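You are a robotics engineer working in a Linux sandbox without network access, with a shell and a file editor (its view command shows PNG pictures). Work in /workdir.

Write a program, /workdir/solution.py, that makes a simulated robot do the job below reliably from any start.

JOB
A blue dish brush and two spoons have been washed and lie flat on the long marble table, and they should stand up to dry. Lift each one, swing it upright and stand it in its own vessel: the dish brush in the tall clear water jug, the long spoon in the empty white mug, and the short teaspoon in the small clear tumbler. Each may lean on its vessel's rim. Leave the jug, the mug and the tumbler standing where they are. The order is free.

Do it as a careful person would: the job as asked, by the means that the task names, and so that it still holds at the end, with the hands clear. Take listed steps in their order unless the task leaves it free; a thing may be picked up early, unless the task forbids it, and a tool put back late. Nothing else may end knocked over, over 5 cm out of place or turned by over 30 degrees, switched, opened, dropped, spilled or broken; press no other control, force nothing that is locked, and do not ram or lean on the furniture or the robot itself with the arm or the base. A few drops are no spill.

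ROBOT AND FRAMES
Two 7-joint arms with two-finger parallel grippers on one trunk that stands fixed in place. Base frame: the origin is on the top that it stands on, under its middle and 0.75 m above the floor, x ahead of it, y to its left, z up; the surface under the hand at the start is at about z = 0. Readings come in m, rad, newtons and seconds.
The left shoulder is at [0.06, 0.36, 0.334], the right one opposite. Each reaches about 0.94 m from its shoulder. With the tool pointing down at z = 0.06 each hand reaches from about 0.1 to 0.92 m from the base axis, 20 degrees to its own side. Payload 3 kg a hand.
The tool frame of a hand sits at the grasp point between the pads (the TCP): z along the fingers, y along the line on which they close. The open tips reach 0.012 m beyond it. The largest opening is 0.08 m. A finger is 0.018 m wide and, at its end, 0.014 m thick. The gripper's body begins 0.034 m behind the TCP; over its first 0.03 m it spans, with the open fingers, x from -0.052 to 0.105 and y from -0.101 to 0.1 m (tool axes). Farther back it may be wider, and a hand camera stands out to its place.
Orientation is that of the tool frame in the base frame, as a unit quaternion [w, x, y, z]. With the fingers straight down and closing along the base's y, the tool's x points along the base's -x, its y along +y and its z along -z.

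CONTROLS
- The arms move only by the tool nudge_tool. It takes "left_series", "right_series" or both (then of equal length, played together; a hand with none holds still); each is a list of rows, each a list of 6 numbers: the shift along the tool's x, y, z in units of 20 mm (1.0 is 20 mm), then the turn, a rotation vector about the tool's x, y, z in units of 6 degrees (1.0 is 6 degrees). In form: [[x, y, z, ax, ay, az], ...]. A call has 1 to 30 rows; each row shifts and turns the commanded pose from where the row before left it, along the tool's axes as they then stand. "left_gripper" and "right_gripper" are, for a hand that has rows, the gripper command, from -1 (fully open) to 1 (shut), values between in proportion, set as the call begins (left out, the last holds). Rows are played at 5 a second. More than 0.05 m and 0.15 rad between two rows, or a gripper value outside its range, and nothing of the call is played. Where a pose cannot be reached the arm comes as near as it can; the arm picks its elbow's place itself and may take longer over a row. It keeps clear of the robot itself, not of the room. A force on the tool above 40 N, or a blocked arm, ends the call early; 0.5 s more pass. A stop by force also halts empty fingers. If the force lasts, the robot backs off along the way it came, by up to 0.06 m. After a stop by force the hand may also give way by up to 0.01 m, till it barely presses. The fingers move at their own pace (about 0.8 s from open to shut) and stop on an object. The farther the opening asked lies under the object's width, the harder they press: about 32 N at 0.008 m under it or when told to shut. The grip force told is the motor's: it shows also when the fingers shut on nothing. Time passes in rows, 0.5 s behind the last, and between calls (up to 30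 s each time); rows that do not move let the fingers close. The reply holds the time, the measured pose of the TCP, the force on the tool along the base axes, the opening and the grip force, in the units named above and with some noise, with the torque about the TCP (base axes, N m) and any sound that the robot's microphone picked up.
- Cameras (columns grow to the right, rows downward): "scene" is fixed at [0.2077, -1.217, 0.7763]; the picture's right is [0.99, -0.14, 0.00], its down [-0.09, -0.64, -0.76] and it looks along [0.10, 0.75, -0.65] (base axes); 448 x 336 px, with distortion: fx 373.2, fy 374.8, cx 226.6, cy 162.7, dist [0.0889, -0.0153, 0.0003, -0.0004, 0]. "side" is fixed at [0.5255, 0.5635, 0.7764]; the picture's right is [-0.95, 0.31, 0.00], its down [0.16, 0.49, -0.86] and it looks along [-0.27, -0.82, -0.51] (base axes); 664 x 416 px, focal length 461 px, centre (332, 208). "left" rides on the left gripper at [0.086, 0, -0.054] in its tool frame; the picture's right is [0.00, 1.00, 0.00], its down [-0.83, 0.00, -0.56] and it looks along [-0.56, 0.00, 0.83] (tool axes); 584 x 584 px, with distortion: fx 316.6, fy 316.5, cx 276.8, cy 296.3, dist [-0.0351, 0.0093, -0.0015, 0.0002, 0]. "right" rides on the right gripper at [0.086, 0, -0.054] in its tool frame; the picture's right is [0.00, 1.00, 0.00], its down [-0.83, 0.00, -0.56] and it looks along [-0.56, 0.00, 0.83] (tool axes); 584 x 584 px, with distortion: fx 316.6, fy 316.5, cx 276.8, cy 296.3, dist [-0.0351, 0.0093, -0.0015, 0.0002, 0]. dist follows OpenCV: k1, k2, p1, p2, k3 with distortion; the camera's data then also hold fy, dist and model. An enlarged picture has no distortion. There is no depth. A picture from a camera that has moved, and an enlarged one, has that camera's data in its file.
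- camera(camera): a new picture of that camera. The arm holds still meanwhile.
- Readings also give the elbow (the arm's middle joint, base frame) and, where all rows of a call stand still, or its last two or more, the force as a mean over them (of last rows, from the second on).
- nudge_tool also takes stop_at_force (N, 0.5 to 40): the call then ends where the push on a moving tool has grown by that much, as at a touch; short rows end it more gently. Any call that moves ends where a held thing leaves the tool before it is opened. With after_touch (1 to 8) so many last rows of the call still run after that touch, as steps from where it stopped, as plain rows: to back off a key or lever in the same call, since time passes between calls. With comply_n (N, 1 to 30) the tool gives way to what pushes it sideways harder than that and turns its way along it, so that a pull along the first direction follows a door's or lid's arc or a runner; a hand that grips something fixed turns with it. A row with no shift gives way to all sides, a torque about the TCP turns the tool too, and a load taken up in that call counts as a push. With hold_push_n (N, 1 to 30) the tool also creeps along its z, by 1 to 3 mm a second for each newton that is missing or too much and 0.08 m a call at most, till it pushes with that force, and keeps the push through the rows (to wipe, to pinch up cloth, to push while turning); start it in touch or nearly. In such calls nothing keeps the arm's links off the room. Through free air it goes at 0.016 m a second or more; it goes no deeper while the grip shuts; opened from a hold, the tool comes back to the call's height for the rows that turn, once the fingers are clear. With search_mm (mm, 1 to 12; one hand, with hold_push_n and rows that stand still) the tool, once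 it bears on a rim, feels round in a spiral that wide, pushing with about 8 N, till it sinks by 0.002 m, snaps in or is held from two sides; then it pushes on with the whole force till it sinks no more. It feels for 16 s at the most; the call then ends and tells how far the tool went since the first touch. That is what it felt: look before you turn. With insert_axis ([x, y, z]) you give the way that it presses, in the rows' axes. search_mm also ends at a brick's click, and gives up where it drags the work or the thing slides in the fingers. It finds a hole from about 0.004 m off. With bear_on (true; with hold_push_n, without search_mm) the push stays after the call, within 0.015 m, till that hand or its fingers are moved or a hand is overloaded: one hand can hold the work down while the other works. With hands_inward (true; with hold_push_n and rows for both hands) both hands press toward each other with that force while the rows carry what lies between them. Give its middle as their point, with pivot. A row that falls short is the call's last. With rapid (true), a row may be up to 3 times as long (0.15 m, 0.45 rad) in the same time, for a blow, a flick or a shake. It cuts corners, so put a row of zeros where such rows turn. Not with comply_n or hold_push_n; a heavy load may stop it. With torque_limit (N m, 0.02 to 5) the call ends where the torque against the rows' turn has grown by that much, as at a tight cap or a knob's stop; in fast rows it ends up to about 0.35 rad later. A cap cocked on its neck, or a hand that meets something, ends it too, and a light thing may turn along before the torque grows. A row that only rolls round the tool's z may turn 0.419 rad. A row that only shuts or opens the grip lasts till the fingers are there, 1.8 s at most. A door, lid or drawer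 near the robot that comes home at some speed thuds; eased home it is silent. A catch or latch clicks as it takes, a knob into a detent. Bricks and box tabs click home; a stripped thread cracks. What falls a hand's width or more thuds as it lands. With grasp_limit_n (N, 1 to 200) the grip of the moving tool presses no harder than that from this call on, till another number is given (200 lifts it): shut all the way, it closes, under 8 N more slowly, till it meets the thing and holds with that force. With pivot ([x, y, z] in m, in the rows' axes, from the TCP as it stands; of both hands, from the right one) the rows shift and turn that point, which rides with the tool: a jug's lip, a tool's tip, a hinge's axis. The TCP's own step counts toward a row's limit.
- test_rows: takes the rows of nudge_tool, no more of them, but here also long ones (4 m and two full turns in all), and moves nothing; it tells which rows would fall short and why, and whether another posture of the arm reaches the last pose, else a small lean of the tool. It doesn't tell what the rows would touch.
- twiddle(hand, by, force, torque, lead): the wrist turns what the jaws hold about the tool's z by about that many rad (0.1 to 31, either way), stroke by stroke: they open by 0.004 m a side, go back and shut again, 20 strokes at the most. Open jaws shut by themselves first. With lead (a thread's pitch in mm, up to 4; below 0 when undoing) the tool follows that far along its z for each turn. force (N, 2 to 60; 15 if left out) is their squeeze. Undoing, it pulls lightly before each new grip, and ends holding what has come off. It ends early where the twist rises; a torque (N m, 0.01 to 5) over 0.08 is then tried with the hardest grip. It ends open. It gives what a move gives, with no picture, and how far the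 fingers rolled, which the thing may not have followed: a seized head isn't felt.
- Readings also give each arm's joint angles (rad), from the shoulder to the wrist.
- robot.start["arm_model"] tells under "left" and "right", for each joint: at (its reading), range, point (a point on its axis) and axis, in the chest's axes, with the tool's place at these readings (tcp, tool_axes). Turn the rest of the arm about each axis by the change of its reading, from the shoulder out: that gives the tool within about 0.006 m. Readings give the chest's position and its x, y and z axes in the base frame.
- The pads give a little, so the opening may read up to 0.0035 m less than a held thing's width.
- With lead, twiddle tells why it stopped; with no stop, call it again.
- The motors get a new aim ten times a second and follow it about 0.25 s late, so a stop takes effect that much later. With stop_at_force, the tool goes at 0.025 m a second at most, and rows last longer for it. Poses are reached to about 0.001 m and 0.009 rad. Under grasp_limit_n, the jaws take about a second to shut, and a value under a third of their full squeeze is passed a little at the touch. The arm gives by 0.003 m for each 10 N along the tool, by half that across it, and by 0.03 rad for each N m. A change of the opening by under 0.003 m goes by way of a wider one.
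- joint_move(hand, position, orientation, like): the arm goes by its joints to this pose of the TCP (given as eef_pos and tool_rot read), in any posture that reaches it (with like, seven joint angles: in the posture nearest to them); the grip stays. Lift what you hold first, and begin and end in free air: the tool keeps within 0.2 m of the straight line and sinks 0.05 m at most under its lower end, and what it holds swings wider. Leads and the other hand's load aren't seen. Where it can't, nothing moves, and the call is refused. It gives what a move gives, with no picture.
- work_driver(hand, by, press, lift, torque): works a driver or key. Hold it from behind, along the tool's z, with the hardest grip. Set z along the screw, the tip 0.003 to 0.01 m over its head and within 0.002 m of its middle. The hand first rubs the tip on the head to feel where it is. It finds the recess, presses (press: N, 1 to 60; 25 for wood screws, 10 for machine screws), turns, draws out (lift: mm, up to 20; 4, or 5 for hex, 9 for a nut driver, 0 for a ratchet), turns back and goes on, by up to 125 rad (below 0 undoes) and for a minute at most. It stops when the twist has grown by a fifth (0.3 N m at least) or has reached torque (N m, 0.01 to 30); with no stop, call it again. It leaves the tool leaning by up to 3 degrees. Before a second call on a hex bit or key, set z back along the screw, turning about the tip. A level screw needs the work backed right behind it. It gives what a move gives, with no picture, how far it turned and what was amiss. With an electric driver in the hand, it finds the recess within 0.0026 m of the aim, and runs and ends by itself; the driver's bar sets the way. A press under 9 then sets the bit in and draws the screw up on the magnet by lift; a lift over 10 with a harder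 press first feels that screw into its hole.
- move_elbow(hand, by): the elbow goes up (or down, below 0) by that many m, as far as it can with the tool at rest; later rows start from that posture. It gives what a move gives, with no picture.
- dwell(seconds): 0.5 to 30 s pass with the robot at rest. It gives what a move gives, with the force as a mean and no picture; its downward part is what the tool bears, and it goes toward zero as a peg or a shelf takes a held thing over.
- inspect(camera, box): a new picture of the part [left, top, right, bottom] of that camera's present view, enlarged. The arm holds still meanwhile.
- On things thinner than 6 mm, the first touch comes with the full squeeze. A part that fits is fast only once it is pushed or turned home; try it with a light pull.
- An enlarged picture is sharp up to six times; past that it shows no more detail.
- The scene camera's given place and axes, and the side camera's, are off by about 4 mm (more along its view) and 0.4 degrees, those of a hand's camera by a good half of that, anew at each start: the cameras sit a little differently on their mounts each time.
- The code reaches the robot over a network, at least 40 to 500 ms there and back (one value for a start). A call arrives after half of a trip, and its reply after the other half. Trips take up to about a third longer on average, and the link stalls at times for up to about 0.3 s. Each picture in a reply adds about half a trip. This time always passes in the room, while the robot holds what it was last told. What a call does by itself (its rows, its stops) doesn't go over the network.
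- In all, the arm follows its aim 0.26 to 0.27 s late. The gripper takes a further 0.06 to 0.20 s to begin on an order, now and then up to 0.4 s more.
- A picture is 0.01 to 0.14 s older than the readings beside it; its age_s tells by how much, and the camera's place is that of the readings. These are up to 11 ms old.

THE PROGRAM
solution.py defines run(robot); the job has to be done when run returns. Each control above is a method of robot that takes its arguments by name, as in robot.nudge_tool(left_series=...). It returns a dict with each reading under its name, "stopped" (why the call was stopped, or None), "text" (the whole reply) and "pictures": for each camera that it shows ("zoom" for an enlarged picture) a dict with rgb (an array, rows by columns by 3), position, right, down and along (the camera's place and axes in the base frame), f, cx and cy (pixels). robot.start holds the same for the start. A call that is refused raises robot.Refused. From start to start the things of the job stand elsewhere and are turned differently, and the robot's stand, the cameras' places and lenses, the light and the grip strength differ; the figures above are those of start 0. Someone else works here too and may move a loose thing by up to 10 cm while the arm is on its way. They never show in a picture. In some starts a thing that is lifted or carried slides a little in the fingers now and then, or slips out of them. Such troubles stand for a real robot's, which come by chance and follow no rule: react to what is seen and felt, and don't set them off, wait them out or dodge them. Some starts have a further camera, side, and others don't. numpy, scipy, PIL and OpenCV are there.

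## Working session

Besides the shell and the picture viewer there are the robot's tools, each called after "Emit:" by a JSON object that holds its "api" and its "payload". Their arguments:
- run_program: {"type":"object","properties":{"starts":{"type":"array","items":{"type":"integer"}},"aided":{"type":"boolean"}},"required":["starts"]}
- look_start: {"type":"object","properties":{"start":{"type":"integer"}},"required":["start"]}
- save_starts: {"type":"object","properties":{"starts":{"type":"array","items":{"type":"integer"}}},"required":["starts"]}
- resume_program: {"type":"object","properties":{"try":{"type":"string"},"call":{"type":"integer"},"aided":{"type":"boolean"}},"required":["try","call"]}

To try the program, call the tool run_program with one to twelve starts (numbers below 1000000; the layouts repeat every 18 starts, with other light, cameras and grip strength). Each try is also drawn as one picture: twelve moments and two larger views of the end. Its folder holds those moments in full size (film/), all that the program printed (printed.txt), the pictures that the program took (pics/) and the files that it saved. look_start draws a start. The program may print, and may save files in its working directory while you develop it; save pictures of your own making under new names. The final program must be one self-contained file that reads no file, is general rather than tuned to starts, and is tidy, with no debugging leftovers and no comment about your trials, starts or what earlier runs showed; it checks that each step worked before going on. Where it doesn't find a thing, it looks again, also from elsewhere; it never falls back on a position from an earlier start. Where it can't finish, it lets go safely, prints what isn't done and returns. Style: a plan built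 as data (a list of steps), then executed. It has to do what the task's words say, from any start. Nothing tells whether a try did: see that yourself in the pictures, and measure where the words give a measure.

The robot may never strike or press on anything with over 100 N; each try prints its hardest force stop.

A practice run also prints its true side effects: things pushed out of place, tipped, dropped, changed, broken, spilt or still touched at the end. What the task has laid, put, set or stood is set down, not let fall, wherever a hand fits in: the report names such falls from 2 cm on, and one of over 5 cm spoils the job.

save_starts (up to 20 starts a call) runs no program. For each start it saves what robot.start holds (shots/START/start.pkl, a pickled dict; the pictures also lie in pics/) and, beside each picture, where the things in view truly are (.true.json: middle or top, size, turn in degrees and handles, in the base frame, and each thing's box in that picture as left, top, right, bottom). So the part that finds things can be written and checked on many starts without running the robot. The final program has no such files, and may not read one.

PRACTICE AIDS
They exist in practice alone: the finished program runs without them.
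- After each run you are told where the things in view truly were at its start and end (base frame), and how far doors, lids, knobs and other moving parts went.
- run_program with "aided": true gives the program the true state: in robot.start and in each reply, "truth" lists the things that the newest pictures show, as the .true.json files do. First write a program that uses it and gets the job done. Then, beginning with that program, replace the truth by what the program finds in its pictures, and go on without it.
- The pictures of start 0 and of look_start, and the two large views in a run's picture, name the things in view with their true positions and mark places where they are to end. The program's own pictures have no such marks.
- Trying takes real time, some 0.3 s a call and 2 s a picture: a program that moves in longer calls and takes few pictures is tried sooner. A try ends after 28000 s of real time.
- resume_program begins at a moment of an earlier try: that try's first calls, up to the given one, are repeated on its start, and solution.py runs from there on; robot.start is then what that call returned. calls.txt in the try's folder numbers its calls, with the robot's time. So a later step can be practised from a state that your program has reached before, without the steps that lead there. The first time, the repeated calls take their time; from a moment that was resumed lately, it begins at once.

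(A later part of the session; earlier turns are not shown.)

Emit:
{"api": "run_program", "payload": {"starts": [500,501,502,503,504,505,506,507,508,509,510,511], "aided": false}}

```text
start 500: the program ran to its end; ended at 626 s after 345 calls; force stops 0; side effects: none; picture: runs/051_start500/film.png
truly, at the start (base frame, m): dish brush middle [0.33, -0.377, 0.02], turned 68.0 degrees; water jug middle [0.563, -0.44, 0.105], turned -140.0 degrees; spoon middle [0.108, -0.139, 0.009], turned -11.0 degrees; mug middle [0.573, -0.225, 0.048], turned 136.0 degrees; teaspoon middle [0.14, 0.058, 0.007], turned -26.0 degrees; tumbler middle [0.365, -0.181, 0.046], turned -52.0 degrees; bamboo lid middle [0.41, 0.1, 0.085], turned -93.0 degrees; tissue middle [0.407, 0.1, 0.068]
truly, at the end (base frame, m): dish brush middle [0.572, -0.45, 0.126], turned 73.0 degrees; water jug middle [0.563, -0.44, 0.105], turned -140.0 degrees; spoon middle [0.607, -0.254, 0.083], turned 142.0 degrees; mug middle [0.573, -0.225, 0.048], turned 136.0 degrees; teaspoon middle [0.353, -0.186, 0.067], turned 24.0 degrees; tumbler middle [0.365, -0.181, 0.046], turned -52.0 degrees
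The teaspoon stands in the tumbler.
The spoon stands in the mug.
The dish brush stands in the water jug.

start 501: the program ran to its end; ended at 505 s after 303 calls; force stops 0; side effects: none; picture: runs/051_start501/film.png
truly, at the start (base frame, m): dish brush middle [0.06, -0.546, 0.02], turned -157.0 degrees; water jug middle [0.495, -0.691, 0.105], turned 19.0 degrees; spoon middle [0.245, -0.29, 0.009], turned 159.0 degrees; mug middle [0.567, -0.447, 0.048], turned -20.0 degrees; teaspoon middle [0.079, -0.161, 0.007], turned -34.0 degrees; tumbler middle [0.315, -0.439, 0.046], turned -50.0 degrees; bamboo lid middle [0.585, -0.03, 0.085], turned -88.0 degrees; bamboo lid middle [0.41, -0.1, 0.085], turned -93.0 degrees; tissue middle [0.407, -0.1, 0.068]; tissue box middle [0.585, -0.03, 0.041], turned -88.0 degrees; tissue box middle [0.41, -0.1, 0.041], turned -93.0 degrees
truly, at the end (base frame, m): dish brush middle [0.456, -0.723, 0.126], turned 60.0 degrees; water jug middle [0.495, -0.691, 0.105], turned 19.0 degrees; spoon middle [0.566, -0.419, 0.083], turned -132.0 degrees; mug middle [0.567, -0.447, 0.048], turned -19.0 degrees; teaspoon middle [0.304, -0.445, 0.067], turned 30.0 degrees; tumbler middle [0.315, -0.439, 0.046], turned -50.0 degrees
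The teaspoon stands in the tumbler.
The spoon stands in the mug.
The dish brush stands in the water jug.

start 502: the program ran to its end; ended at 465 s after 290 calls; force stops 0; side effects: none; picture: runs/051_start502/film.png
truly, at the start (base frame, m): dish brush middle [0.144, -0.763, 0.02], turned -82.0 degrees; water jug middle [0.369, -0.808, 0.105], turned -168.0 degrees; spoon middle [0.079, -0.18, 0.009], turned 178.0 degrees; mug middle [0.559, -0.716, 0.048], turned -126.0 degrees; teaspoon middle [0.208, -0.373, 0.007], turned 143.0 degrees; tumbler middle [0.301, -0.557, 0.046], turned -145.0 degrees; bamboo lid middle [0.585, -0.13, 0.085], turned -88.0 degrees; bamboo lid middle [0.41, -0.2, 0.085], turned -93.0 degrees; tissue box middle [0.585, -0.13, 0.041], turned -88.0 degrees; tissue middle [0.407, -0.2, 0.068]; tissue refill pack middle [0.57, 0.12, 0.025]
truly, at the end (base frame, m): dish brush middle [0.378, -0.779, 0.126], turned -59.0 degrees; water jug middle [0.369, -0.808, 0.105], turned -168.0 degrees; spoon middle [0.576, -0.729, 0.083], turned 106.0 degrees; mug middle [0.559, -0.716, 0.048], turned -126.0 degrees; teaspoon middle [0.29, -0.564, 0.067], turned 42.0 degrees; tumbler middle [0.301, -0.557, 0.046], turned -145.0 degrees; bamboo lid middle [0.41, -0.2, 0.085], turned -93.0 degrees
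The teaspoon stands in the tumbler.
The spoon stands in the mug.
The dish brush stands in the water jug.

start 503: the program ran to its end; ended at 433 s after 275 calls; force stops 0; side effects: none; picture: runs/051_start503/film.png
truly, at the start (base frame, m): dish brush middle [0.167, -0.639, 0.02], turned -114.0 degrees; water jug middle [0.543, -0.706, 0.105], turned 68.0 degrees; spoon middle [0.203, -0.048, 0.009], turned 13.0 degrees; mug middle [0.578, -0.406, 0.048], turned -102.0 degrees; teaspoon middle [0.109, -0.202, 0.007], turned -104.0 degrees; tumbler middle [0.325, -0.498, 0.046], turned -106.0 degrees; bamboo lid middle [0.585, -0.03, 0.085], turned -88.0 degrees; bamboo lid middle [0.41, -0.1, 0.085], turned -93.0 degrees; tissue middle [0.406, -0.1, 0.068]; tissue box middle [0.585, -0.03, 0.041], turned -88.0 degrees
truly, at the end (base frame, m): dish brush middle [0.515, -0.751, 0.125], turned 51.0 degrees; water jug middle [0.543, -0.706, 0.105], turned 68.0 degrees; spoon middle [0.6, -0.368, 0.083], turned -133.0 degrees; mug middle [0.578, -0.406, 0.048], turned -102.0 degrees; teaspoon middle [0.318, -0.487, 0.067], turned -57.0 degrees; tumbler middle [0.325, -0.498, 0.046], turned -106.0 degrees
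The teaspoon stands in the tumbler.
The spoon stands in the mug.
The dish brush stands in the water jug.

start 504: the program ran to its end; ended at 898 s after 496 calls; force stops 0; side effects: brush on the floor; picture: runs/051_start504/film.png
truly, at the start (base frame, m): dish brush middle [0.211, -0.695, 0.02], turned -42.0 degrees; water jug middle [0.461, -0.672, 0.105], turned 49.0 degrees; spoon middle [0.222, -0.05, 0.009], turned 9.0 degrees; mug middle [0.61, -0.465, 0.048], turned 72.0 degrees; teaspoon middle [0.167, -0.152, 0.007], turned 26.0 degrees; tumbler middle [0.413, -0.396, 0.046], turned -134.0 degrees; bamboo lid middle [0.41, -0.1, 0.085], turned -93.0 degrees; bamboo lid middle [0.585, -0.03, 0.085], turned -88.0 degrees; tissue middle [0.407, -0.1, 0.068]; tissue box middle [0.41, -0.1, 0.041], turned -93.0 degrees; tissue box middle [0.585, -0.03, 0.041], turned -88.0 degrees
truly, at the end (base frame, m): dish brush middle [0.145, -1.026, -0.738], turned -59.0 degrees; water jug middle [0.461, -0.672, 0.105], turned 49.0 degrees; spoon middle [0.63, -0.468, 0.095], turned -148.0 degrees; mug middle [0.61, -0.465, 0.048], turned 72.0 degrees; teaspoon middle [0.402, -0.404, 0.067], turned 57.0 degrees; tumbler middle [0.413, -0.396, 0.046], turned -134.0 degrees
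The teaspoon stands in the tumbler.
The spoon stands in the mug.
Not done: the dish brush is not in the water jug, as the dish brush is not to be found.

start 505: the program ran to its end; ended at 1214 s after 793 calls; force stops 0; side effects: none; picture: runs/051_start505/film.png
truly, at the start (base frame, m): dish brush middle [0.141, -0.559, 0.02], turned -116.0 degrees; water jug middle [0.588, -0.756, 0.105], turned -164.0 degrees; spoon middle [0.085, -0.131, 0.009], turned 163.0 degrees; mug middle [0.611, -0.503, 0.048], turned -41.0 degrees; tumbler middle [0.431, -0.384, 0.046], turned 12.0 degrees; bamboo lid middle [0.41, -0.2, 0.085], turned -93.0 degrees; tissue middle [0.407, -0.2, 0.068]; bamboo lid middle [0.585, -0.13, 0.085], turned -88.0 degrees
truly, at the end (base frame, m): dish brush middle [0.586, -0.764, 0.127], turned 36.0 degrees; water jug middle [0.588, -0.756, 0.105], turned -164.0 degrees; spoon middle [0.576, -0.513, 0.099], turned 48.0 degrees; mug middle [0.611, -0.503, 0.048], turned -41.0 degrees; teaspoon middle [0.433, -0.398, 0.068], turned 74.0 degrees; tumbler middle [0.432, -0.384, 0.046], turned 12.0 degrees
The teaspoon stands in the tumbler.
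The spoon stands in the mug.
The dish brush stands in the water jug.

start 506: the program ran to its end; ended at 1002 s after 608 calls; force stops 0; side effects: none; picture: runs/051_start506/film.png
truly, at the start (base frame, m): dish brush middle [-0.19, 0.306, 0.02], turned 94.0 degrees; water jug middle [-0.296, 0.542, 0.105], turned 179.0 degrees; spoon middle [-0.021, 0.158, 0.009], turned 48.0 degrees; mug middle [-0.342, 0.391, 0.048], turned 8.0 degrees; teaspoon middle [-0.066, 0.366, 0.007], turned 129.0 degrees; tumbler middle [-0.467, 0.185, 0.046], turned -173.0 degrees
truly, at the end (base frame, m): dish brush middle [-0.249, 0.522, 0.129], turned 163.0 degrees; water jug middle [-0.296, 0.542, 0.105], turned 179.0 degrees; spoon middle [-0.337, 0.403, 0.083], turned -145.0 degrees; mug middle [-0.342, 0.391, 0.048], turned 8.0 degrees; teaspoon middle [-0.493, 0.192, 0.076], turned -9.0 degrees; tumbler middle [-0.467, 0.185, 0.046], turned -173.0 degrees
The teaspoon stands in the tumbler.
The spoon stands in the mug.
The dish brush stands in the water jug.

start 507: the program ran to its end; ended at 456 s after 281 calls; force stops 0; side effects: none; picture: runs/051_start507/film.png
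truly, at the start (base frame, m): dish brush middle [0.243, -0.19, 0.02], turned 19.0 degrees; water jug middle [0.383, -0.389, 0.105], turned 1.0 degrees; spoon middle [0.148, 0.179, 0.009], turned 113.0 degrees; mug middle [0.598, -0.259, 0.048], turned 163.0 degrees; teaspoon middle [0.05, -0.136, 0.007], turned 90.0 degrees; tumbler middle [0.268, -0.014, 0.046], turned -67.0 degrees
truly, at the end (base frame, m): dish brush middle [0.385, -0.402, 0.126], turned 147.0 degrees; water jug middle [0.383, -0.389, 0.105], turned 1.0 degrees; spoon middle [0.624, -0.29, 0.083], turned 119.0 degrees; mug middle [0.598, -0.259, 0.048], turned 163.0 degrees; teaspoon middle [0.256, -0.009, 0.067], turned -18.0 degrees; tumbler middle [0.268, -0.014, 0.046], turned -67.0 degrees
The teaspoon stands in the tumbler.
The spoon stands in the mug.
The dish brush stands in the water jug.

start 508: the program ran to its end; ended at 421 s after 238 calls; force stops 0; side effects: none; picture: runs/051_start508/film.png
truly, at the start (base frame, m): dish brush middle [0.287, -0.19, 0.02], turned 81.0 degrees; water jug middle [0.592, -0.351, 0.105], turned 174.0 degrees; spoon middle [0.042, 0.146, 0.009], turned -33.0 degrees; mug middle [0.59, -0.071, 0.048], turned -101.0 degrees; teaspoon middle [0.162, -0.035, 0.007], turned 106.0 degrees; tumbler middle [0.351, 0.031, 0.046], turned -54.0 degrees
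truly, at the end (base frame, m): dish brush middle [0.592, -0.366, 0.125], turned 28.0 degrees; water jug middle [0.592, -0.351, 0.105], turned 174.0 degrees; spoon middle [0.579, -0.079, 0.097], turned 59.0 degrees; mug middle [0.59, -0.071, 0.048], turned -101.0 degrees; teaspoon middle [0.339, 0.027, 0.067], turned 25.0 degrees; tumbler middle [0.351, 0.031, 0.046], turned -54.0 degrees
The teaspoon stands in the tumbler.
The spoon stands in the mug.
The dish brush stands in the water jug.

start 509: the program ran to its end; ended at 502 s after 294 calls; force stops 0; side effects: none; picture: runs/051_start509/film.png
truly, at the start (base frame, m): dish brush middle [0.247, -0.348, 0.02], turned -116.0 degrees; water jug middle [0.537, -0.422, 0.105], turned -44.0 degrees; spoon middle [0.109, 0.131, 0.009], turned 74.0 degrees; mug middle [0.426, -0.222, 0.048], turned 174.0 degrees; teaspoon middle [0.242, -0.133, 0.007], turned 113.0 degrees; tumbler middle [0.47, -0.083, 0.046], turned -79.0 degrees; bamboo lid middle [0.41, 0.1, 0.085], turned -93.0 degrees; tissue middle [0.407, 0.1, 0.068]; bamboo lid middle [0.585, 0.17, 0.085], turned -88.0 degrees
truly, at the end (base frame, m): dish brush middle [0.49, -0.388, 0.129], turned 1.0 degrees; water jug middle [0.537, -0.422, 0.105], turned -44.0 degrees; spoon middle [0.424, -0.242, 0.083], turned 37.0 degrees; mug middle [0.426, -0.222, 0.048], turned 174.0 degrees; teaspoon middle [0.46, -0.075, 0.067], turned -38.0 degrees; tumbler middle [0.47, -0.083, 0.046], turned -79.0 degrees
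The teaspoon stands in the tumbler.
The spoon stands in the mug.
The dish brush stands in the water jug.

start 510: the program ran to its end; ended at 454 s after 281 calls; force stops 0; side effects: none; picture: runs/051_start510/film.png
truly, at the start (base frame, m): dish brush middle [0.227, -0.58, 0.02], turned -11.0 degrees; water jug middle [0.55, -0.779, 0.105], turned -155.0 degrees; spoon middle [0.231, -0.183, 0.009], turned 142.0 degrees; mug middle [0.603, -0.595, 0.048], turned 48.0 degrees; teaspoon middle [-0.065, -0.462, 0.007], turned 81.0 degrees; tumbler middle [0.413, -0.441, 0.046], turned -122.0 degrees; bamboo lid middle [0.585, -0.13, 0.085], turned -88.0 degrees; bamboo lid middle [0.41, -0.2, 0.085], turned -93.0 degrees; tissue middle [0.407, -0.2, 0.068]; tissue box middle [0.585, -0.13, 0.041], turned -88.0 degrees; tissue box middle [0.41, -0.2, 0.041], turned -93.0 degrees; tissue refill pack middle [0.57, 0.12, 0.025]
truly, at the end (base frame, m): dish brush middle [0.56, -0.794, 0.126], turned 57.0 degrees; water jug middle [0.55, -0.779, 0.105], turned -155.0 degrees; spoon middle [0.611, -0.591, 0.083], turned -144.0 degrees; mug middle [0.603, -0.595, 0.048], turned 49.0 degrees; teaspoon middle [0.404, -0.45, 0.067], turned 49.0 degrees; tumbler middle [0.413, -0.441, 0.046], turned -122.0 degrees
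The teaspoon stands in the tumbler.
The spoon stands in the mug.
The dish brush stands in the water jug.

start 511: the program ran to its end; ended at 468 s after 295 calls; force stops 0; side effects: none; picture: runs/051_start511/film.png
truly, at the start (base frame, m): dish brush middle [0.254, -0.601, 0.02], turned 39.0 degrees; water jug middle [0.606, -0.579, 0.105], turned 180.0 degrees; spoon middle [0.073, -0.224, 0.009], turned 144.0 degrees; mug middle [0.505, -0.31, 0.048], turned -51.0 degrees; teaspoon middle [0.164, -0.022, 0.007], turned -89.0 degrees; tumbler middle [0.594, -0.144, 0.046], turned 27.0 degrees; bamboo lid middle [0.41, 0.0, 0.085], turned -93.0 degrees; tissue middle [0.407, 0.0, 0.068]; bamboo lid middle [0.585, 0.07, 0.085], turned -88.0 degrees; tissue box middle [0.41, 0.0, 0.041], turned -93.0 degrees; tissue box middle [0.585, 0.07, 0.041], turned -88.0 degrees
truly, at the end (base frame, m): dish brush middle [0.606, -0.591, 0.125], turned 26.0 degrees; water jug middle [0.606, -0.579, 0.105], turned 180.0 degrees; spoon middle [0.52, -0.3, 0.083], turned 173.0 degrees; mug middle [0.505, -0.31, 0.048], turned -51.0 degrees; teaspoon middle [0.607, -0.145, 0.067], turned -170.0 degrees; tumbler middle [0.594, -0.144, 0.046], turned 27.0 degrees
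The teaspoon stands in the tumbler.
The spoon stands in the mug.
The dish brush stands in the water jug.
```

```bash
cd /workdir; ls runs/051_start504; cat runs/051_start504/printed.txt | tail -20; wc -l runs/051_start504/calls.txt; grep -n -iE "left the|slip|thud|stopp|sound" runs/051_start504/calls.txt | cut -c1-260 | head -20; head -5 runs/051_start504/calls.txt | cut -c1-300
```

```text
calls.txt
film
film.png
pics
printed.txt
solution.py
The teaspoon stands in the tumbler.
The spoon stands in the mug.
Not done: the dish brush is not in the water jug, as the dish brush is not to be found.
496 runs/051_start504/calls.txt
1 1.9 s joint_move
2 4.4 s joint_move
3 6.1 s joint_move
4 7.6 s joint_move
5 7.9 s camera
```

View /workdir/runs/051_start504/film.png

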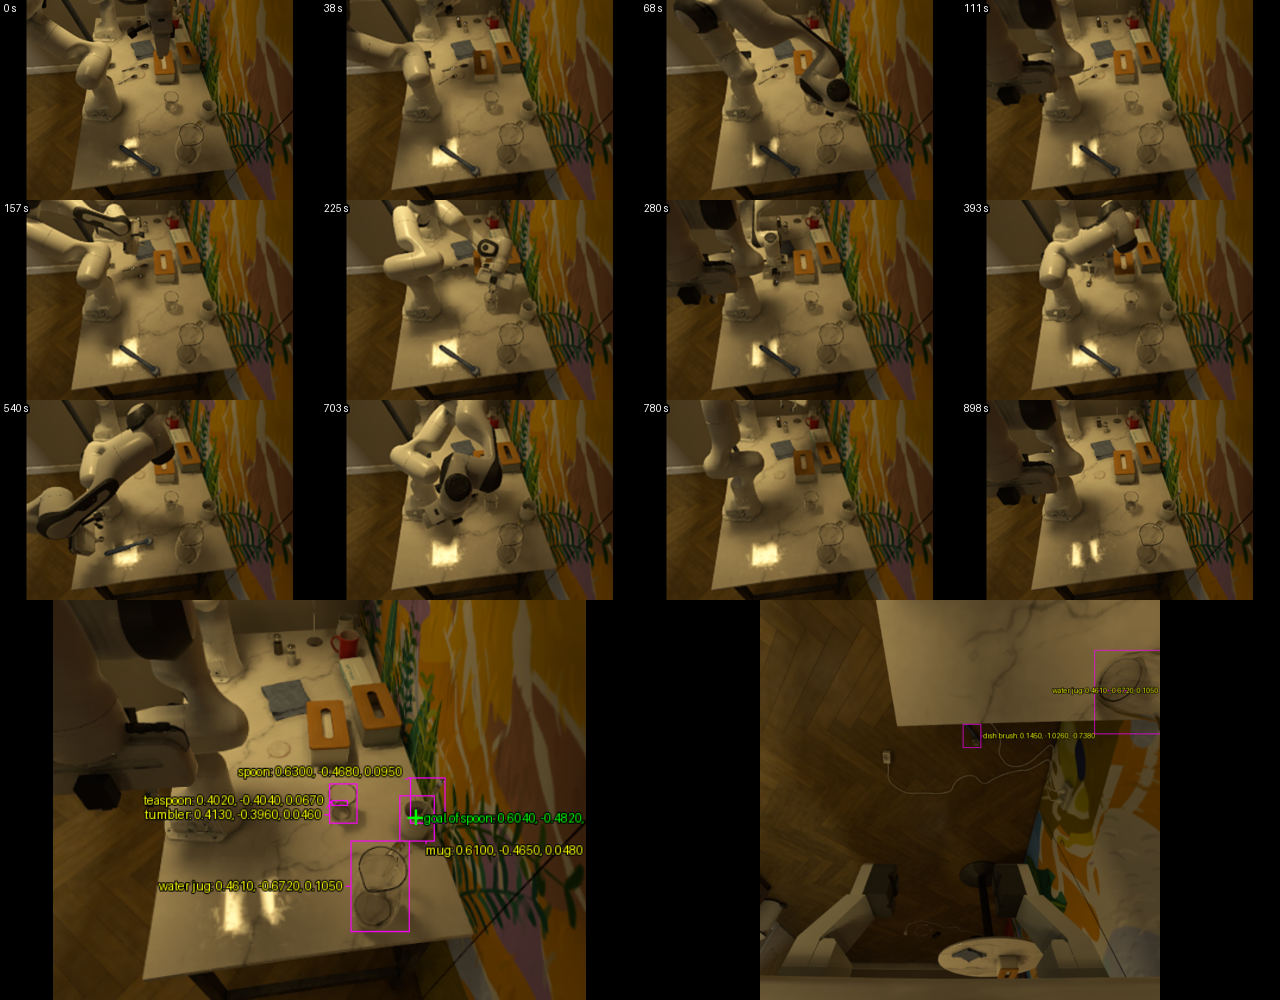

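```bash
cd /workdir && awk '$2>520 && $2<690' runs/051_start504/calls.txt | tr '\n' ';' | cut -c1-4000; echo; ls runs/051_start504/pics | grep png | tr '\n' ' ' | cut -c1-3000; cat r11.py
```

```text
289 520.5 s nudge_tool;290 522.2 s joint_move;291 523.6 s joint_move;292 525.2 s joint_move;293 526.8 s joint_move;294 528.3 s joint_move;295 530.3 s joint_move;296 531.8 s joint_move;297 533.5 s joint_move;298 535.8 s joint_move;299 537.4 s joint_move;300 539.0 s joint_move;301 540.2 s joint_move;302 540.5 s test_rows;303 540.8 s camera;304 548.7 s nudge_tool;305 549.0 s camera;306 552.4 s nudge_tool;307 554.0 s nudge_tool;308 555.2 s nudge_tool;309 555.5 s camera;310 558.0 s nudge_tool;311 560.3 s nudge_tool;312 562.1 s nudge_tool;313 563.9 s joint_move;314 564.2 s camera;315 567.5 s nudge_tool;316 569.1 s joint_move;317 570.4 s joint_move;318 570.7 s test_rows;319 571.0 s camera;320 579.0 s nudge_tool;321 579.3 s camera;322 582.9 s nudge_tool;323 584.5 s nudge_tool;324 586.0 s nudge_tool;325 586.3 s camera;326 588.6 s nudge_tool;327 592.6 s nudge_tool;328 592.9 s camera;329 596.1 s joint_move;330 597.7 s joint_move;331 599.2 s joint_move;332 600.8 s nudge_tool;333 602.4 s joint_move;334 603.8 s joint_move;335 604.1 s camera;336 607.0 s joint_move;337 608.4 s joint_move;338 608.7 s camera;339 612.2 s joint_move;340 613.6 s joint_move;341 614.0 s camera;342 617.7 s joint_move;343 619.3 s joint_move;344 619.6 s camera;345 624.1 s joint_move;346 626.4 s joint_move;347 626.6 s camera;348 631.1 s joint_move;349 631.4 s camera;350 635.1 s joint_move;351 636.8 s joint_move;352 637.1 s camera;353 640.9 s nudge_tool;354 642.5 s joint_move;355 644.0 s joint_move;356 645.6 s joint_move;357 645.9 s camera;358 648.7 s joint_move;359 649.0 s camera;360 651.9 s joint_move;361 654.1 s joint_move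;362 654.5 s camera;363 658.1 s joint_move;364 659.7 s joint_move;365 661.2 s joint_move;366 661.5 s camera;367 665.1 s joint_move;368 667.5 s joint_move;369 669.3 s joint_move;370 669.6 s camera;371 673.8 s joint_move;372 675.5 s joint_move;373 675.8 s camera;374 680.2 s joint_move;375 681.8 s joint_move;376 683.5 s joint_move;377 685.2 s joint_move;378 687.0 s joint_move;379 689.4 s joint_move;380 689.7 s camera;

000_left.png 000_right.png 000_scene.png 000_side.png 006_right.png 008_right.png 012_right.png 018_right.png 022_right.png 028_right.png 032_right.png 039_right.png 041_right.png 046_right.png 052_right.png 060_right.png 063_right.png 081_left.png 086_left.png 094_left.png 110_right.png 112_right.png 117_right.png 121_right.png 143_right.png 146_right.png 151_right.png 160_right.png 163_right.png 175_left.png 180_left.png 188_left.png 201_right.png 203_right.png 208_right.png 215_right.png 220_right.png 222_right.png 226_right.png 232_right.png 233_zoom.png 237_right.png 245_right.png 247_right.png 251_right.png 259_right.png 260_zoom.png 263_right.png 270_right.png 272_right.png 276_right.png 280_right.png 288_right.png 291_right.png 297_right.png 305_right.png 307_right.png 319_right.png 323_right.png 331_right.png 347_right.png 349_right.png 353_right.png 358_right.png 364_right.png 366_right.png 370_right.png 373_right.png 381_right.png 384_right.png 387_right.png 390_right.png 393_right.png 396_right.png 399_right.png 404_right.png 406_right.png 409_right.png 413_right.png 418_right.png 421_right.png 428_right.png 433_right.png 437_right.png 440_right.png 442_right.png 448_right.png 454_right.png 461_right.png 465_right.png 469_right.png 472_right.png 475_right.png 483_right.png 486_right.png 491_right.png 495_right.png 498_right.png 500_right.png 503_right.png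 508_right.png 513_right.png 516_right.png 521_right.png 524_right.png 526_right.png 529_right.png 533_right.png 539_right.png 545_right.png 
from p0 import *
import glob
fs=sorted(glob.glob(f'runs/{sys.argv[1]}/pics/*.png')); a,b=int(sys.argv[2]),int(sys.argv[3])
ims=[label(cv2.resize(bright(cv2.imread(f)[...,::-1].copy()),(213,213),interpolation=cv2.INTER_AREA),os.path.basename(f)[:5]) for f in fs if a<=int(os.path.basename(f)[:3])<=b]
while len(ims)%6: ims.append(0*ims[0])
cv2.imwrite('/tmp/a.png',np.vstack([np.hstack(ims[i:i+6]) for i in range(0,len(ims),6)])[...,::-1])
```

```bash
cd /workdir && cat src/job.py 2>/dev/null | head -700; ls src
```

```text
# ---------------------------------------------------------------- the job
FOLDED = np.array([0, -0.7, 0, 2.25, 0, 1.55, 0])
EMPTY, ON_EDGE = 0.0005, 0.0032  # openings under which the fingers hold nothing, or a spoon by its thin side
BRINK = 0.13  # what lies nearer to the table's edge is moved inward before it is lifted
Pick = namedtuple('Pick', 'cost arm grasp way')
Goal = namedtuple('Goal', 'cost spot skims')
Shift = namedtuple('Shift', 'cost pick way spot skims')


class Scene:
    """What is known of the things, and the ways that it leaves the arms."""

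    def __init__(self, rig):
        self.rig, self.table, self.clutter, self.cloths = rig, None, [], []
        self.spots, self.stood, self.failed, self.cramped = {}, set(), {arm: [] for arm in OTHER}, Counter()
        self.arms, self.parks, self.arm, self.held, self.eyes = [], {}, None, None, []

    def solids(self, without):
        """All that is in the way. A vessel that is yet to be found may be anywhere."""
        found = [solid for name, spot in self.spots.items() if name not in without for solid in solids_of(name, spot)]
        anywhere = [block(self.table.place([0.18, 0]), vessel.top + 0.03, 0, Table.HALF - [0.18, 0]) for name, vessel in VESSELS.items() if name not in self.spots]
        return found + anywhere + self.clutter + [stood_solid(name, self.spots[HOMES[name]].centre) for name in sorted(self.stood)]

    def find(self, name, sights, without, last, within=0.03, refuted=()):
        """The best match of a thing this close to where it last was, or else on the open table."""
        others = [(other, spot) for other, spot in self.spots.items() if other != name and other not in without]
        taken = self.clutter + [block(spot.centre, 1, VESSELS[other].outer) if other in VESSELS else solids_of(other, spot)[0]
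                                for other, spot in [*others, *product([name], refuted)]]

        def free(points):
            return np.min([block_distance(points, solid) for solid in taken] + [self.table.inset(points) + 0.04], 0) > 0.004

        bounds = self.table.place(np.array([-Table.HALF, [Table.HALF[0], Table.OPEN]])) if last is None else last.centre + [[-within], [within]]
        return find(name, sights, bounds.min(0)[:2], bounds.max(0)[:2], free, self.rig.rng, last)

    def space(self, arm, without=(), width=None, load=None):
        other = self.rig.q(OTHER[arm]) if arm == self.arm else self.parks[OTHER[arm]]
        return Space(arm, self.rig.q(arm), other, self.table, self.solids(without), width or self.rig.width(arm), load, self.failed[arm])

    def choose_parks(self):
        """Ranks the arms by their nearness to the work, and finds each a posture out of the way."""
        work = self.table.place([0, -0.25])
        self.arms = sorted(OTHER, key=lambda arm: np.linalg.norm(SHOULDER * MIRROR[arm] - work))
        for self.arm in self.arms:
            q = FOLDED + np.outer(np.linspace(-2.6, 2.6, 27), np.eye(7)[0])
            places = ball_places(self.arm, q, BALLS[BALLS[:, 0] >= 2])[..., :2]
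            away = np.min([np.linalg.norm(places - point[:2], axis=-1) for point in (work, 0 * UP)], (0, 2)) - 0.02 * np.abs(q[:, 0]) + 1
            self.parks[self.arm] = q[np.argmax(np.where(self.space(self.arm).gap(q, TRAVEL) > 0, away, 0))]

    def by_cloth(self, point, gap):
        return any(block_distance(point * [1, 1, 0], cloth) < gap for cloth in self.cloths)

    def picks(self, arm, name, grasps, height, most):
        """Ways for an arm to come down on a utensil with one of these grasps, best first. On a cloth, only the handle's raised part will do."""
        space, (rot, pos) = self.space(arm, [name], UTENSILS[name].opening), lying(self.spots[name])
        grasps = [grasp for grasp in grasps if balanced(name, grasp.back) or not self.by_cloth(pos + rot @ section(name, grasp.back)[0], 0.025)]
        options = descents(space, name, self.spots[name], grasps, height) if grasps else []
        return [Pick(way.cost, arm, options[way.index][2], way) for way in clear_ways(space, options, CLOSE, most=most)]

    def inset(self, name, spot):
        return self.table.inset(spot.centre + np.outer([-0.35, 0.35], length_of(name) * heading(spot.yaw))).min()

    def lifting_pick(self, able, name):
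        picks = (pick for arm, grasps in able.items() for pick in self.picks(arm, name, grasps, lift_height(name), 18))
        return next((pick for pick in picks if pick.cost < 10), None)

    def placing(self, arm, name, seat, reached=None):
        """The best way for an arm to stand a utensil in its vessel, with its stance, or None; on from a pose of it that the hand has reached."""
        vessel, centre, space = VESSELS[HOMES[name]], self.spots[HOMES[name]].centre, self.space(arm, [name], UTENSILS[name].opening)
        options = [(placing_path(seat_hold(name, seat), vessel, stance, centre), cost, stance) for stance, cost in stances(name, vessel, centre, self.table.bounds)]
        if reached is None:
            ways = clear_ways(space, options, CLOSE)
        else:
            aim = self.rig.aim[arm]
            options = [([aim, *path[1:]], cost + 30 * apart(aim, path[reached]), stance) for path, cost, stance in options if apart(aim, path[reached]) < 0.04]
            ways = clear_ways(space, options, CLOSE / 2, space.q)
        return (ways[0], options[ways[0].index][2]) if ways else None

    def able_grips(self, name):
        """The arms and the places on its handle by which a utensil can be stood in its vessel."""
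        return ((arm, back) for arm in self.arms for back in UTENSILS[name].grips
                if self.placing(arm, name, seat_of(name, lifting_grasps(name)[0]._replace(back=back))))

    def able_grasps(self, name):
        """The lifting grasps for each arm, save one that has, or was found to have, much less room over the vessel than the other."""
        grips = list(self.able_grips(name))
        room = {arm: count - self.cramped[arm, name] for arm, count in Counter(arm for arm, _ in grips).items()}
        return {arm: [grasp for grasp in lifting_grasps(name) if (arm, grasp.back) in grips] for arm in room if room[arm] > max(room.values()) - 2}

    def bars(self, name):
        """Whether this utensil, once it stands, would leave no way to the vessel of another."""
        others = [other for other in HOMES if other != name and other not in self.stood and any(self.able_grips(other))]
        self.stood.add(name)
        barred = not all(any(self.able_grips(other)) for other in others)
        self.stood.remove(name)
        return barred

    def clearance(self, name, moves, turns):
        """For moves of a lying utensil: its gap to all else along the way, save a cloth that it leaves, and the room for a hand over it at the end."""
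        here, share, along = self.spots[name], np.linspace(0, 1, 13)[:, None, None], sections(name, 7)[0][:, :1]
        points = (here.centre + share * moves)[:, :, None] + along * heading(here.yaw + share[..., 0] * turns)[:, :, None]
        gaps = [block_distance(points, cloth) for cloth in self.cloths]
        gaps = [np.where((gap < gap[0] - 0.003) | (share == 1), gap, 1) for gap in gaps]
        gaps += [block_distance(points, solid) for solid in self.solids([name, self.held])]
        if name not in SPOONS:  # which fit under an arm's foot
            gaps.append(foot_distance(points + 0.05 * UP))
        clear = np.min([*gaps, self.table.inset(points) + 0.01, rod_distance(points, *MAST[3][:2]) - MAST[3][2]], (0, 3))
        hand = points[-1] + 0.09 * UP
        return clear, np.min([foot_distance(hand) - 0.015, *(rod_distance(hand, a, b) - radius for a, b, radius in MAST[2:])], (0, 2))

    def free_spots(self, able, name):
        """Clear spots round a utensil; those where one of these arms could lift it are the cheapest."""
        here = self.spots[name]
        moves = np.vstack([0 * UP] + [ring(far, 12 if far < 0.15 else 20) for far in (0.04, 0.08, 0.12, 0.17, 0.23, 0.31)])
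        moves, turns = np.repeat(moves, 15, 0), np.tile(np.radians(np.arange(-175, 176, 25)), len(moves))
        clear, room = self.clearance(name, moves, turns)
        usable = np.flatnonzero((clear[-1] > 0.03) & (room > -0.01))
        costs = 8 * np.linalg.norm(moves, axis=1) + 0.7 * np.abs(turns) + 40 * np.clip(0.06 - np.minimum(clear[-1], room + 0.02), 0, 0.1)
        skims = clear.min(0) >= np.minimum(clear[0] - 0.002, 0.028)
        goals = [Goal(costs[i] + 3 * (not skims[i]), here._replace(centre=here.centre + moves[i], yaw=here.yaw + turns[i]), skims[i]) for i in usable]
        costs = np.array([goal.cost for goal in goals])
        totals = np.full(len(goals), np.inf)
        for arm, grasps in able.items():
            paths = [plumb_path(name, grasps[0], goal.spot, lift_height(name)) for goal in goals]
            for way in clear_ways(self.space(arm, [name], UTENSILS[name].opening), list(zip(paths, costs + 2 * self.arms.index(arm))), 0.012, most=80):
                totals[way.index] = min(totals[way.index], way.cost)
        brink = np.array([np.interp(self.inset(name, goal.spot), [0, BRINK, BRINK + 0.01, BRINK + 0.06], [16, 6, 1, 0]) for goal in goals])
        places = np.c_[8 * moves, 0.7 * heading(turns)][usable]
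        onward = (2 * cross_distance(places, places) + totals - costs + brink).min(1, initial=20)
        totals = np.where(np.isfinite(totals), totals, 25 + 0.5 * costs + onward) + brink
        return [goals[i]._replace(cost=totals[i]) for i in np.argsort(totals)[:150]]

    def layings(self, arm, name, grasp, goals, height):
        """Ways for an arm that holds a utensil in this grasp to lay it at one of these goals."""
        options = [(plumb_path(name, grasp, goal.spot, height), goal.cost) for goal in goals]
        return clear_ways(self.space(arm, [name], UTENSILS[name].opening), options, CLOSE, most=1)

    def shifting(self, able, name, inset):
        """A pick anywhere on a utensil, and a way to take it to a better spot at least this far from the edge: skimming the table if it can be."""
        picks = [pick._replace(cost=pick.cost + 2 * rank) for rank, arm in enumerate(self.arms)
                 for pick in self.picks(arm, name, shifting_grasps(name), HOVER, 120)]
        kinds = {}
        for pick in sorted(picks, key=lambda pick: pick.cost):
            kinds.setdefault((pick.arm, *np.round(pick.way.first / 1.2), round(pick.grasp.tilt * 2), round(pick.grasp.back / 0.04)), pick)
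        goals = [goal for goal in self.free_spots(able, name)
                 if apart(lying(goal.spot), lying(self.spots[name])) > 0.008 and self.inset(name, goal.spot) > inset]
        near, options = [goal for goal in goals if goal.skims], []
        for pick in list(kinds.values())[:25] if goals else []:
            if any(shift.cost < pick.cost + goals[0].cost + 1 for shift in options):
                break
            skims = [(skim_path(pick.way.poses[-1], grasp_hold(name, settled(pick.grasp)), goal.spot), goal.cost) for goal in near]
            ways = clear_ways(self.space(pick.arm, [name], UTENSILS[name].opening), skims, CLOSE, pick.way.last, 1)
            options += [Shift(pick.cost + way.cost, pick, way, near[way.index].spot, True) for way in ways]
            if 0.38 < pick.grasp.back / length_of(name) < 0.5 and abs(pick.grasp.skew) < 0.3:
                ways = self.layings(pick.arm, name, pick.grasp, goals, 1.5 * HOVER)
                options += [Shift(pick.cost + way.cost + 6, pick, way, goals[way.index].spot, False) for way in ways]
        return min(options, key=lambda shift: shift.cost, default=None)

    def pulls(self, name):
        """Straight moves that take a utensil toward the open without touching other things, with their costs; best first."""
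        moves = np.vstack([0 * UP] + [ring(far, 16) for far in (0.04, 0.08, 0.12, 0.16)])
        clear, room = self.clearance(name, moves, np.zeros(len(moves)))
        costs = 40 * (np.clip(0.08 - clear[-1], 0, 1) + np.clip(0.1 - room, 0, 1)) + 10 * np.linalg.norm(moves, axis=1)
        useful = (clear.min(0) > np.minimum(clear[0] - 0.003, 0.022)) & (room > min(room[0] + 0.01, 0)) & moves.any(1)
        return [(moves[i], costs[i]) for i in np.argsort(costs) if useful[i]]

    def dragging(self, name):
        """A way and an arm that draw a utensil toward the open with one fingertip, or None."""
        options, pulls = [], self.pulls(name)
        for arm in self.arms:
            space = self.space(arm, [name], WIDE_OPEN)
            poses = pressings(space, name, self.spots[name], self.rig.rng)
            groups = ([(drag_path(pose, move), cost) for pose in poses for move, cost in pulls[first:first + 5]] for first in range(0, len(pulls), 5))
            options += [(way, arm) for way in next(filter(None, (clear_ways(space, drags, CLOSE) for drags in groups)), [])]
        return min(options, key=lambda option: option[0].cost, default=None)

    def seen_from(self, q, cells, reach):
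        """How well the working hand's camera sees each cell of the table in each posture."""
        axes, origins = link_frames(self.arm, q)
        eye = origins[:, 7] + axes[:, 7] @ CAMERA_PLACE
        ray = cells - eye[:, None]
        local, far = ray @ (axes[:, 7] @ CAMERA_AXES), np.linalg.norm(ray, axis=-1)
        across, down = local[..., 0] / np.maximum(local[..., 2], 1e-3), local[..., 1] / np.maximum(local[..., 2], 1e-3)
        inside = (np.abs(across) < 0.78) & (down > -0.8) & (down < 0.2) & ((np.abs(across) > 0.2) | (self.held is None))
        arms = [np.c_[ball_places(OTHER[self.arm], self.rig.q(OTHER[self.arm]), BALLS)[0], BALLS[:, 4]], BASES]
        arms += [np.r_[spot.centre + 0.045 * UP, 0.048] for name, spot in self.spots.items() if name == 'mug']
        own = BALLS[BALLS[:, 0] <= 4]
        for k, places in enumerate(ball_places(self.arm, q, own)):
            balls = np.vstack(arms + [np.c_[places, own[:, 4]]])
            offset = balls[:, :3] - eye[k]
            along = np.clip(unit(ray[k]) @ offset.T, 0, far[k][:, None])
            inside[k] &= (dot(offset, offset) - 2 * along * (unit(ray[k]) @ offset.T) + along ** 2 > balls[:, 3] ** 2).all(1)
        return inside * well_seen(ray, reach)

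    def lookout(self, space, cells, need, reach):
        """The posture from which the hand camera sees most of the cells that need a look."""
        rng, count = self.rig.rng, 500
        target = cells[rng.choice(len(cells), count, p=need / need.sum())]
        eye = target + np.c_[rng.normal(0, 0.09, (count, 2)), rng.uniform(0.42 * reach, min(0.9 * reach, 0.5), count)]
        rot, pos = camera_pose(eye, target + np.c_[rng.normal(0, 0.06, (count, 2)), np.zeros(count)], heading(rng.uniform(0, 2 * np.pi, count)))
        q = postures(self.arm, rot, pos, ROLLS).reshape(count, -1, 7)
        effort = np.where(slack(q) > 0.2, np.linalg.norm(q - space.q, axis=-1), np.inf)
        q, effort = q[np.arange(count), effort.argmin(1)], effort.min(1)
        effort += sum(5 * np.exp(-np.linalg.norm(eye - earlier, axis=1) / 0.06) for earlier in self.eyes[-5:])
< truncated lines 205-420 >
...               return True
        return False

    def search(self, name):
        """Looks for a thing anew, first round where it last was. A utensil that got lost over its vessel may stand in it."""
        scene = self.scene
        if name in scene.stood and self.stands(name, 2):
            self.done.add(name)
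            del scene.spots[name]
            raise Setback(f'the {name} stands already')
        if name == 'teaspoon' and 'spoon' in self.doubted - self.done:  # or else the long spoon could be taken for it
            self.locate('spoon', [], 4, scene.spots.get('spoon'))
        if not self.locate(name, [], 8, scene.spots.get(name)):
            raise NoRoom(f'the {name} is not to be found')

    def recheck(self, name, sight, tolerance):
        """A thing has to be where it was; tells the small move from where it was thought to be."""
        old = new = self.scene.spots[name]
        found, sight = self.examine(name, sight, old, 0.45)
        if name in VESSELS or match(name, [sight], old, self.rig.rng, 1).view > 0.3:
            quality, view, new = found
            if quality < 0.38 or view < 0.2 or not same_spot(name, old, new, tolerance, [sight]):
                self.doubted.add(name)
                raise Setback(f'the {name} is not where it was')
        self.scene.spots[name] = new if name in UTENSILS else old._replace(centre=new.centre)
        return compose(lying(new), inverse(lying(old)))

    def look_ahead(self, name, tolerance):
        """Before the hand closes in on a utensil, it and the vessels have to be where they were; tells its small move."""
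        sight, spots = self.look(), self.scene.spots
        for vessel in VESSELS:
            found = self.scene.find(vessel, [sight], self.doubted, spots[vessel], 0.11)
            if found.quality > 0.65 and found.view > 0.3 and not same_spot(vessel, spots[vessel], found.spot, 0.03):
                note('moved', vessel, found.quality, found.view, error(vessel, found.spot))
                spots[vessel] = found.spot
                self.doubted.add(vessel)
            if vessel in self.doubted:
                raise Setback(f'the {vessel} is not where it was')
        return self.recheck(name, sight, tolerance)

    def check_hold(self, clear=True):
        """A spoon that has rolled onto its edge, or anything that shows poorly, does not tell how it sits: a few times it is gripped anew."""
        if (self.rig.width(self.arm) < ON_EDGE or not clear) and self.regrips[self.held] < 4:
            self.regrips[self.held] += 1
            raise PoorHold(f'the {self.held} sits badly in the fingers')

    def measure_seat(self, sights):
        self.check_hold()
        seat, quality = seat_seen(self.held, sights, self.rig.width(self.arm), self.seat, self.rig.rng)
        note('seat', self.held, len(sights), quality, np.r_[1000 * seat.back, np.degrees(seat[1:4])].round(), seat_error(self.held, seat, self.rig.pose(self.arm)))
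        if quality < 0.35:
            raise Setback(f'the {self.held} is not seen in the hand')
        self.seat = seat
        if LOG.get('force') and len(sights) == 2 and not self.regrips[self.held]: quality = 0  # dev
        self.check_hold(quality > 0.45)

    # ------------------------------------------------------------ handling
    def follow_up(self, way, onward=()):
        self.scene.failed[self.arm].append(way.first)
        self.travel(way.first)
        if not self.rig.reaches(self.arm, [*way.poses, *onward]):
            raise Setback(f'the {self.arm} hand cannot follow its way')

    def approach(self, arm, way, opening, onward=()):
        """Takes the opened hand to the start of a way that it can follow. Till a grip succeeds, the posture counts as a poor one."""
        self.use(arm)
        self.rig.grip(arm, opening)
        self.follow_up(way, onward)

    def take(self, name, pick, onward=()):
        """Goes down to a lying utensil and grips it."""
        poses = pick.way.poses
        self.approach(pick.arm, pick.way, UTENSILS[name].opening, onward)
        if apart(poses[0], poses[2]) > 0.02:
            self.look_ahead(name, 0.02)
            self.retreat = poses[:1]
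            self.creep(poses[1:3])
        change = self.look_ahead(name, 0.015)
        poses = [compose(change, pose) for pose in poses]
        self.retreat = poses[-2::-1]
        self.creep(poses[2:5])
        touch = self.feel_down(poses[-1], 0.003, 0)
        self.doubted.add(name)
        if touch is not None and touch > 0.0025:
            if touch > 0.016 or not self.scene.by_cloth(poses[-1][1], 0.04):
                raise self.bump(f'the hand came down on something beside the {name}')
            self.move([shifted(poses[-1], (touch + 0.0045) * UP)])
        self.recheck(name, self.look(), 0.012)
        self.rig.grip(self.arm, 0)
        note('width', self.rig.width(self.arm), touch)
        if self.rig.width(self.arm) < EMPTY or self.rig.state['stopped']:
            raise Setback(f'the fingers did not shut on the {name}')
        self.scene.failed[self.arm].pop()
        self.doubted.discard(name)
        self.scene.held, self.seat = name, seat_of(name, pick.grasp)
        self.seat = self.seat._replace(roll=self.seat.roll + self.scene.spots[name].lie)

    def lay(self, way, spot, slope=0.0):
        """Lays the held utensil at a spot; where it slopes, its low end first."""
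        name, rest = self.held, way.poses[-1]
        self.scene.failed[self.arm].append(way.first)
        self.travel(way.first)
        self.scene.failed[self.arm].pop()
        reach = length_of(name) - self.seat.back
        arc = [reach * (np.sin(angle) * UP + (1 - np.cos(angle)) * heading(spot.yaw)) for angle in np.linspace(slope, 0, 5)]
        self.rig.slide(self.arm, [shifted(rest, by + 0.002 * UP) for by in [arc[0] + 0.03 * UP, *arc]], 0.005, stop_at_force=8)
        self.scene.spots[name], self.retreat = spot, way.poses[-2::-1]
        self.let_go(UTENSILS[name].opening)

    def drag(self, name, way, arm):
        """Sets a fingertip on a utensil that cannot be gripped where it lies, and draws it out."""
        note('drag', arm, name, way.cost, way.poses[3][1], way.poses[3][0][:, 2], way.poses[-2][1] - way.poses[3][1])
        self.approach(arm, way, WIDE_OPEN)
        poses = way.poses
        for stage in (1, 2):
            rot, pos = self.look_ahead(name, 0.015)
            tip = poses[3][1] + lowest_tips(poses[3][0][None])[0]
            poses = _, near, _, press, *_, end, clear = [shifted(pose, pos + rot @ tip - tip) for pose in poses]
            self.retreat = [near, clear]
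            self.creep([poses[stage]])
        touch = self.feel_down(press, 0.002, 0.015)
        note('touch', touch)
        if touch is None or not self.rig.state['stopped']:
            raise Setback(f'the fingertip did not come down on the {name}')
        for high in touch + np.array([-0.001, -0.0002, 0.0006]):
            moved = (self.rig.aim[arm][1] - press[1]) * [1, 1, 0]
            if not self.rig.slide(arm, [shifted(press, moved + high * UP), shifted(end, high * UP)], 0.005, stop_at_force=18):
                break
        spot, moved = self.scene.spots[name], (self.rig.aim[arm][1] - press[1]) * [1, 1, 0]
        note('dragged', moved, high - touch, self.rig.state['stopped'])
        self.scene.spots[name] = spot._replace(centre=spot.centre + moved)
        self.doubted.add(name)
        self.retreat = [shifted(press, 0.85 * moved + 0.15 * (end[1] - press[1]) + 0.015 * UP), clear]
        self.back_off()

    def shift(self, name, shift):
        """Grips a utensil and lays it at a better spot."""
        note('shift', shift.pick.arm, name, shift.pick.grasp, 'skim' if shift.skims else 'HIGH', shift.spot, shift.cost)
        path = shift.way.poses
        self.take(name, shift.pick, path[1:-3:2] if shift.skims else [])
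        if shift.skims:
            self.retreat, aim = None, self.rig.aim[self.arm]
            self.move([shifted(aim, SKIM * UP)])
            self.move([shifted(pose, (aim[1] - path[0][1]) * UP) for pose in path[1:-3]], 0.012, stop_at_force=5)
            self.rig.slide(self.arm, [shifted(path[-3], 0.0015 * UP)], 0.002, stop_at_force=3)
            self.scene.spots[name], self.retreat = shift.spot, path[-2:]
            self.let_go(UTENSILS[name].opening)
        else:
            self.back_off()
            self.lay(shift.way, shift.spot)
        with suppress(Setback):
            self.recheck(name, self.look(), 0.03)

    def make_room(self, name, vessel):
        """Finds a way to grip a utensil near its handle's end, moving it first to where there is one."""
        for turn in range(6):
            for thing in [thing for thing in (*VESSELS, name) if thing in self.doubted]:
                self.search(thing)
            if not turn and self.put_off[name] < 4 and self.scene.bars(name):
                self.put_off[name] += 1
                raise NoRoom(f'the {name} would stand in the way of another')
            able = self.scene.able_grasps(name)
            if not able:
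                raise NoRoom(f'neither hand can get over the {vessel}')
            self.pick, inset = self.scene.lifting_pick(able, name), self.scene.inset(name, self.scene.spots[name])
            if self.pick and inset > BRINK:
                return
            shift = self.scene.shifting(able, name, inset + 0.02 if self.pick else -np.inf)
            if self.pick: note('brink', name, inset, shift and (shift.cost, shift.skims, self.scene.inset(name, shift.spot)))  # dev
            stuck = self.pick and not (shift and shift.skims)
            if stuck and inset > 0.7 * BRINK:
                return
            if not self.put_off[name] and (stuck or (shift and shift.cost > 24)):
                self.put_off[name] += 1
                raise NoRoom(f'the {name} is better left till there is more room')
            if shift and shift.pick.cost < 12:
                self.shift(name, shift)
            elif self.pick:
                return
            elif drag := self.scene.dragging(name):
                self.drag(name, *drag)
            else:
                break
        raise NoRoom(f'there is no room to lift the {name}')

    def lift(self, name, vessel):
        """Grips a utensil near its handle's end and raises it."""
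        note('lift', self.pick.arm, name, self.pick.grasp, self.pick.cost)
        self.take(name, self.pick)
        self.check_hold()
        self.back_off()
        self.look(at_load=True)

    def path(self, vessel):
        return placing_path(seat_hold(self.held, self.seat), VESSELS[vessel], self.stance, self.scene.spots[vessel].centre)

    def line_up(self, reached):
        """Chooses the stance anew for what was last seen; tells whether the hand can go on from the pose that it has reached."""
        found = self.scene.placing(self.arm, self.held, self.seat, reached)
        if found:
            self.stance = found[1]
        return found and self.rig.reaches(self.arm, found[0].poses[1:])

    def bring(self, name, vessel):
        """Carries the held utensil to its vessel and swings it upright over the rim, making sure of both."""
        for _ in range(4):
            for thing in sorted(self.doubted & VESSELS.keys()):
                self.search(thing)
            found = self.scene.placing(self.arm, name, self.seat)
            if not found:
                break
            note('place', found[0].cost)
            self.scene.failed[self.arm].append(found[0].first)
            self.travel(found[0].first)
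            sight = self.look(at_load=True)
            self.recheck(vessel, sight, 0.03)
            if self.line_up(0):
                self.move(self.path(vessel)[1:2])
                self.look(at_load=True, earlier=[sight])
                if self.line_up(1):
                    return
        self.scene.cramped[self.arm, name] += 1
        raise Setback(f'the {self.arm} hand has no room to bring the {name} in line with the {vessel}')

    def lower(self, name, vessel):
        """Lets the held utensil down onto the vessel's floor."""
        _, over, inside, floor, *_ = self.path(vessel)
        self.move([over])
        self.retreat = [over]
        if self.feel_down(inside, 0, 0) is not None:
            raise self.bump(f'something was in the way into the {vessel}')
        self.recheck(vessel, self.look(), 0.015)
        touch = self.feel_down(floor, 0.01, 0.015)
        note('floor', touch)
        self.check()
        if touch is None:
            raise Setback(f'the {name} did not meet the floor of the {vessel}')
        self.seat = self.seat._replace(back=self.seat.back - touch - 0.001)

    def release(self, name, vessel):
        """Leans the utensil toward the rim and leaves it there."""
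        *_, floor, leaning, half, clear = self.path(vessel)
        self.move([floor])
        self.rig.slide(self.arm, [leaning], 0.005, stop_at_force=3)
        self.retreat = [half, clear]
        self.lose(name)
        self.let_go(UTENSILS[name].opening)
        if not self.stands(name, 0):
            raise Setback(f'the {name} is not seen in the {vessel}')
        del self.scene.spots[name]
        self.done.add(name)

    def put_down(self):
        """Lays the held utensil on a free part of the table."""
        name, (back, pitch, *_) = self.held, self.seat
        side = 1 if pitch > -np.pi / 4 else -1
        grasp = Grasp(0, back, min(np.pi / 2 - side * pitch, np.pi / 4), side, 0.0)
        goals = self.scene.free_spots(self.scene.able_grasps(name), name)
        ways = self.scene.layings(self.arm, name, grasp, goals, 1.5 * HOVER if balanced(name, back) else lift_height(name))
        if not ways:
            raise Setback(f'there is no room to put the {name} down')
        self.lay(ways[0], goals[ways[0].index].spot, np.pi / 2 - grasp.tilt - side * pitch)
        self.doubted.add(name)

    def recover(self, keep):
        """Gets the hand clear after a setback; what it holds is kept if it is this thing, or else put down."""
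        if self.held and self.rig.pose(self.arm)[1][2] > HOVER and (self.retreat is not None):
            self.rig.grip(self.arm, 0)
            self.back_off()
            if self.held != keep or balanced(self.held, self.seat.back):
                self.put_down()
        else:
            if self.held:
                self.doubted.add(self.held)
            self.let_go(max(self.rig.width(self.arm), min(self.rig.width(self.arm) + 0.024, UTENSILS['dish brush'].opening)))

    def finish(self):
        """Folds the working arm away."""
        self.travel(self.scene.parks[self.arm])

    def abandon(self):
body.py
cam.py
dev.py
exp1.py
exp10.py
exp11.py
exp12.py
exp13.py
exp14.py
exp15.py
exp16.py
exp17.py
exp2.py
exp3.py
exp4.py
exp5.py
exp6.py
exp7.py
exp8.py
exp9.py
expb.py
expc.py
expp.py
expu.py
eyes.py
eyes_truth.py
head.py
job.py
kin.py
main.py
plan.py
rig.py
room.py
shapes.py
sight.py
things.py
```

```bash
cd /workdir; cmp solution.py final_v3.py && echo same; cmp solution.py runs/051_start504/solution.py && echo same_as_run; export OMP_NUM_THREADS=1; python3 r11.py 051_start504 319 393; ls runs/051_start504/film
```

```text
same
same_as_run
00_0s.png
01_38s.png
02_68s.png
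03_111s.png
04_157s.png
05_225s.png
06_280s.png
07_393s.png
08_540s.png
09_703s.png
10_780s.png
11_898s.png
```

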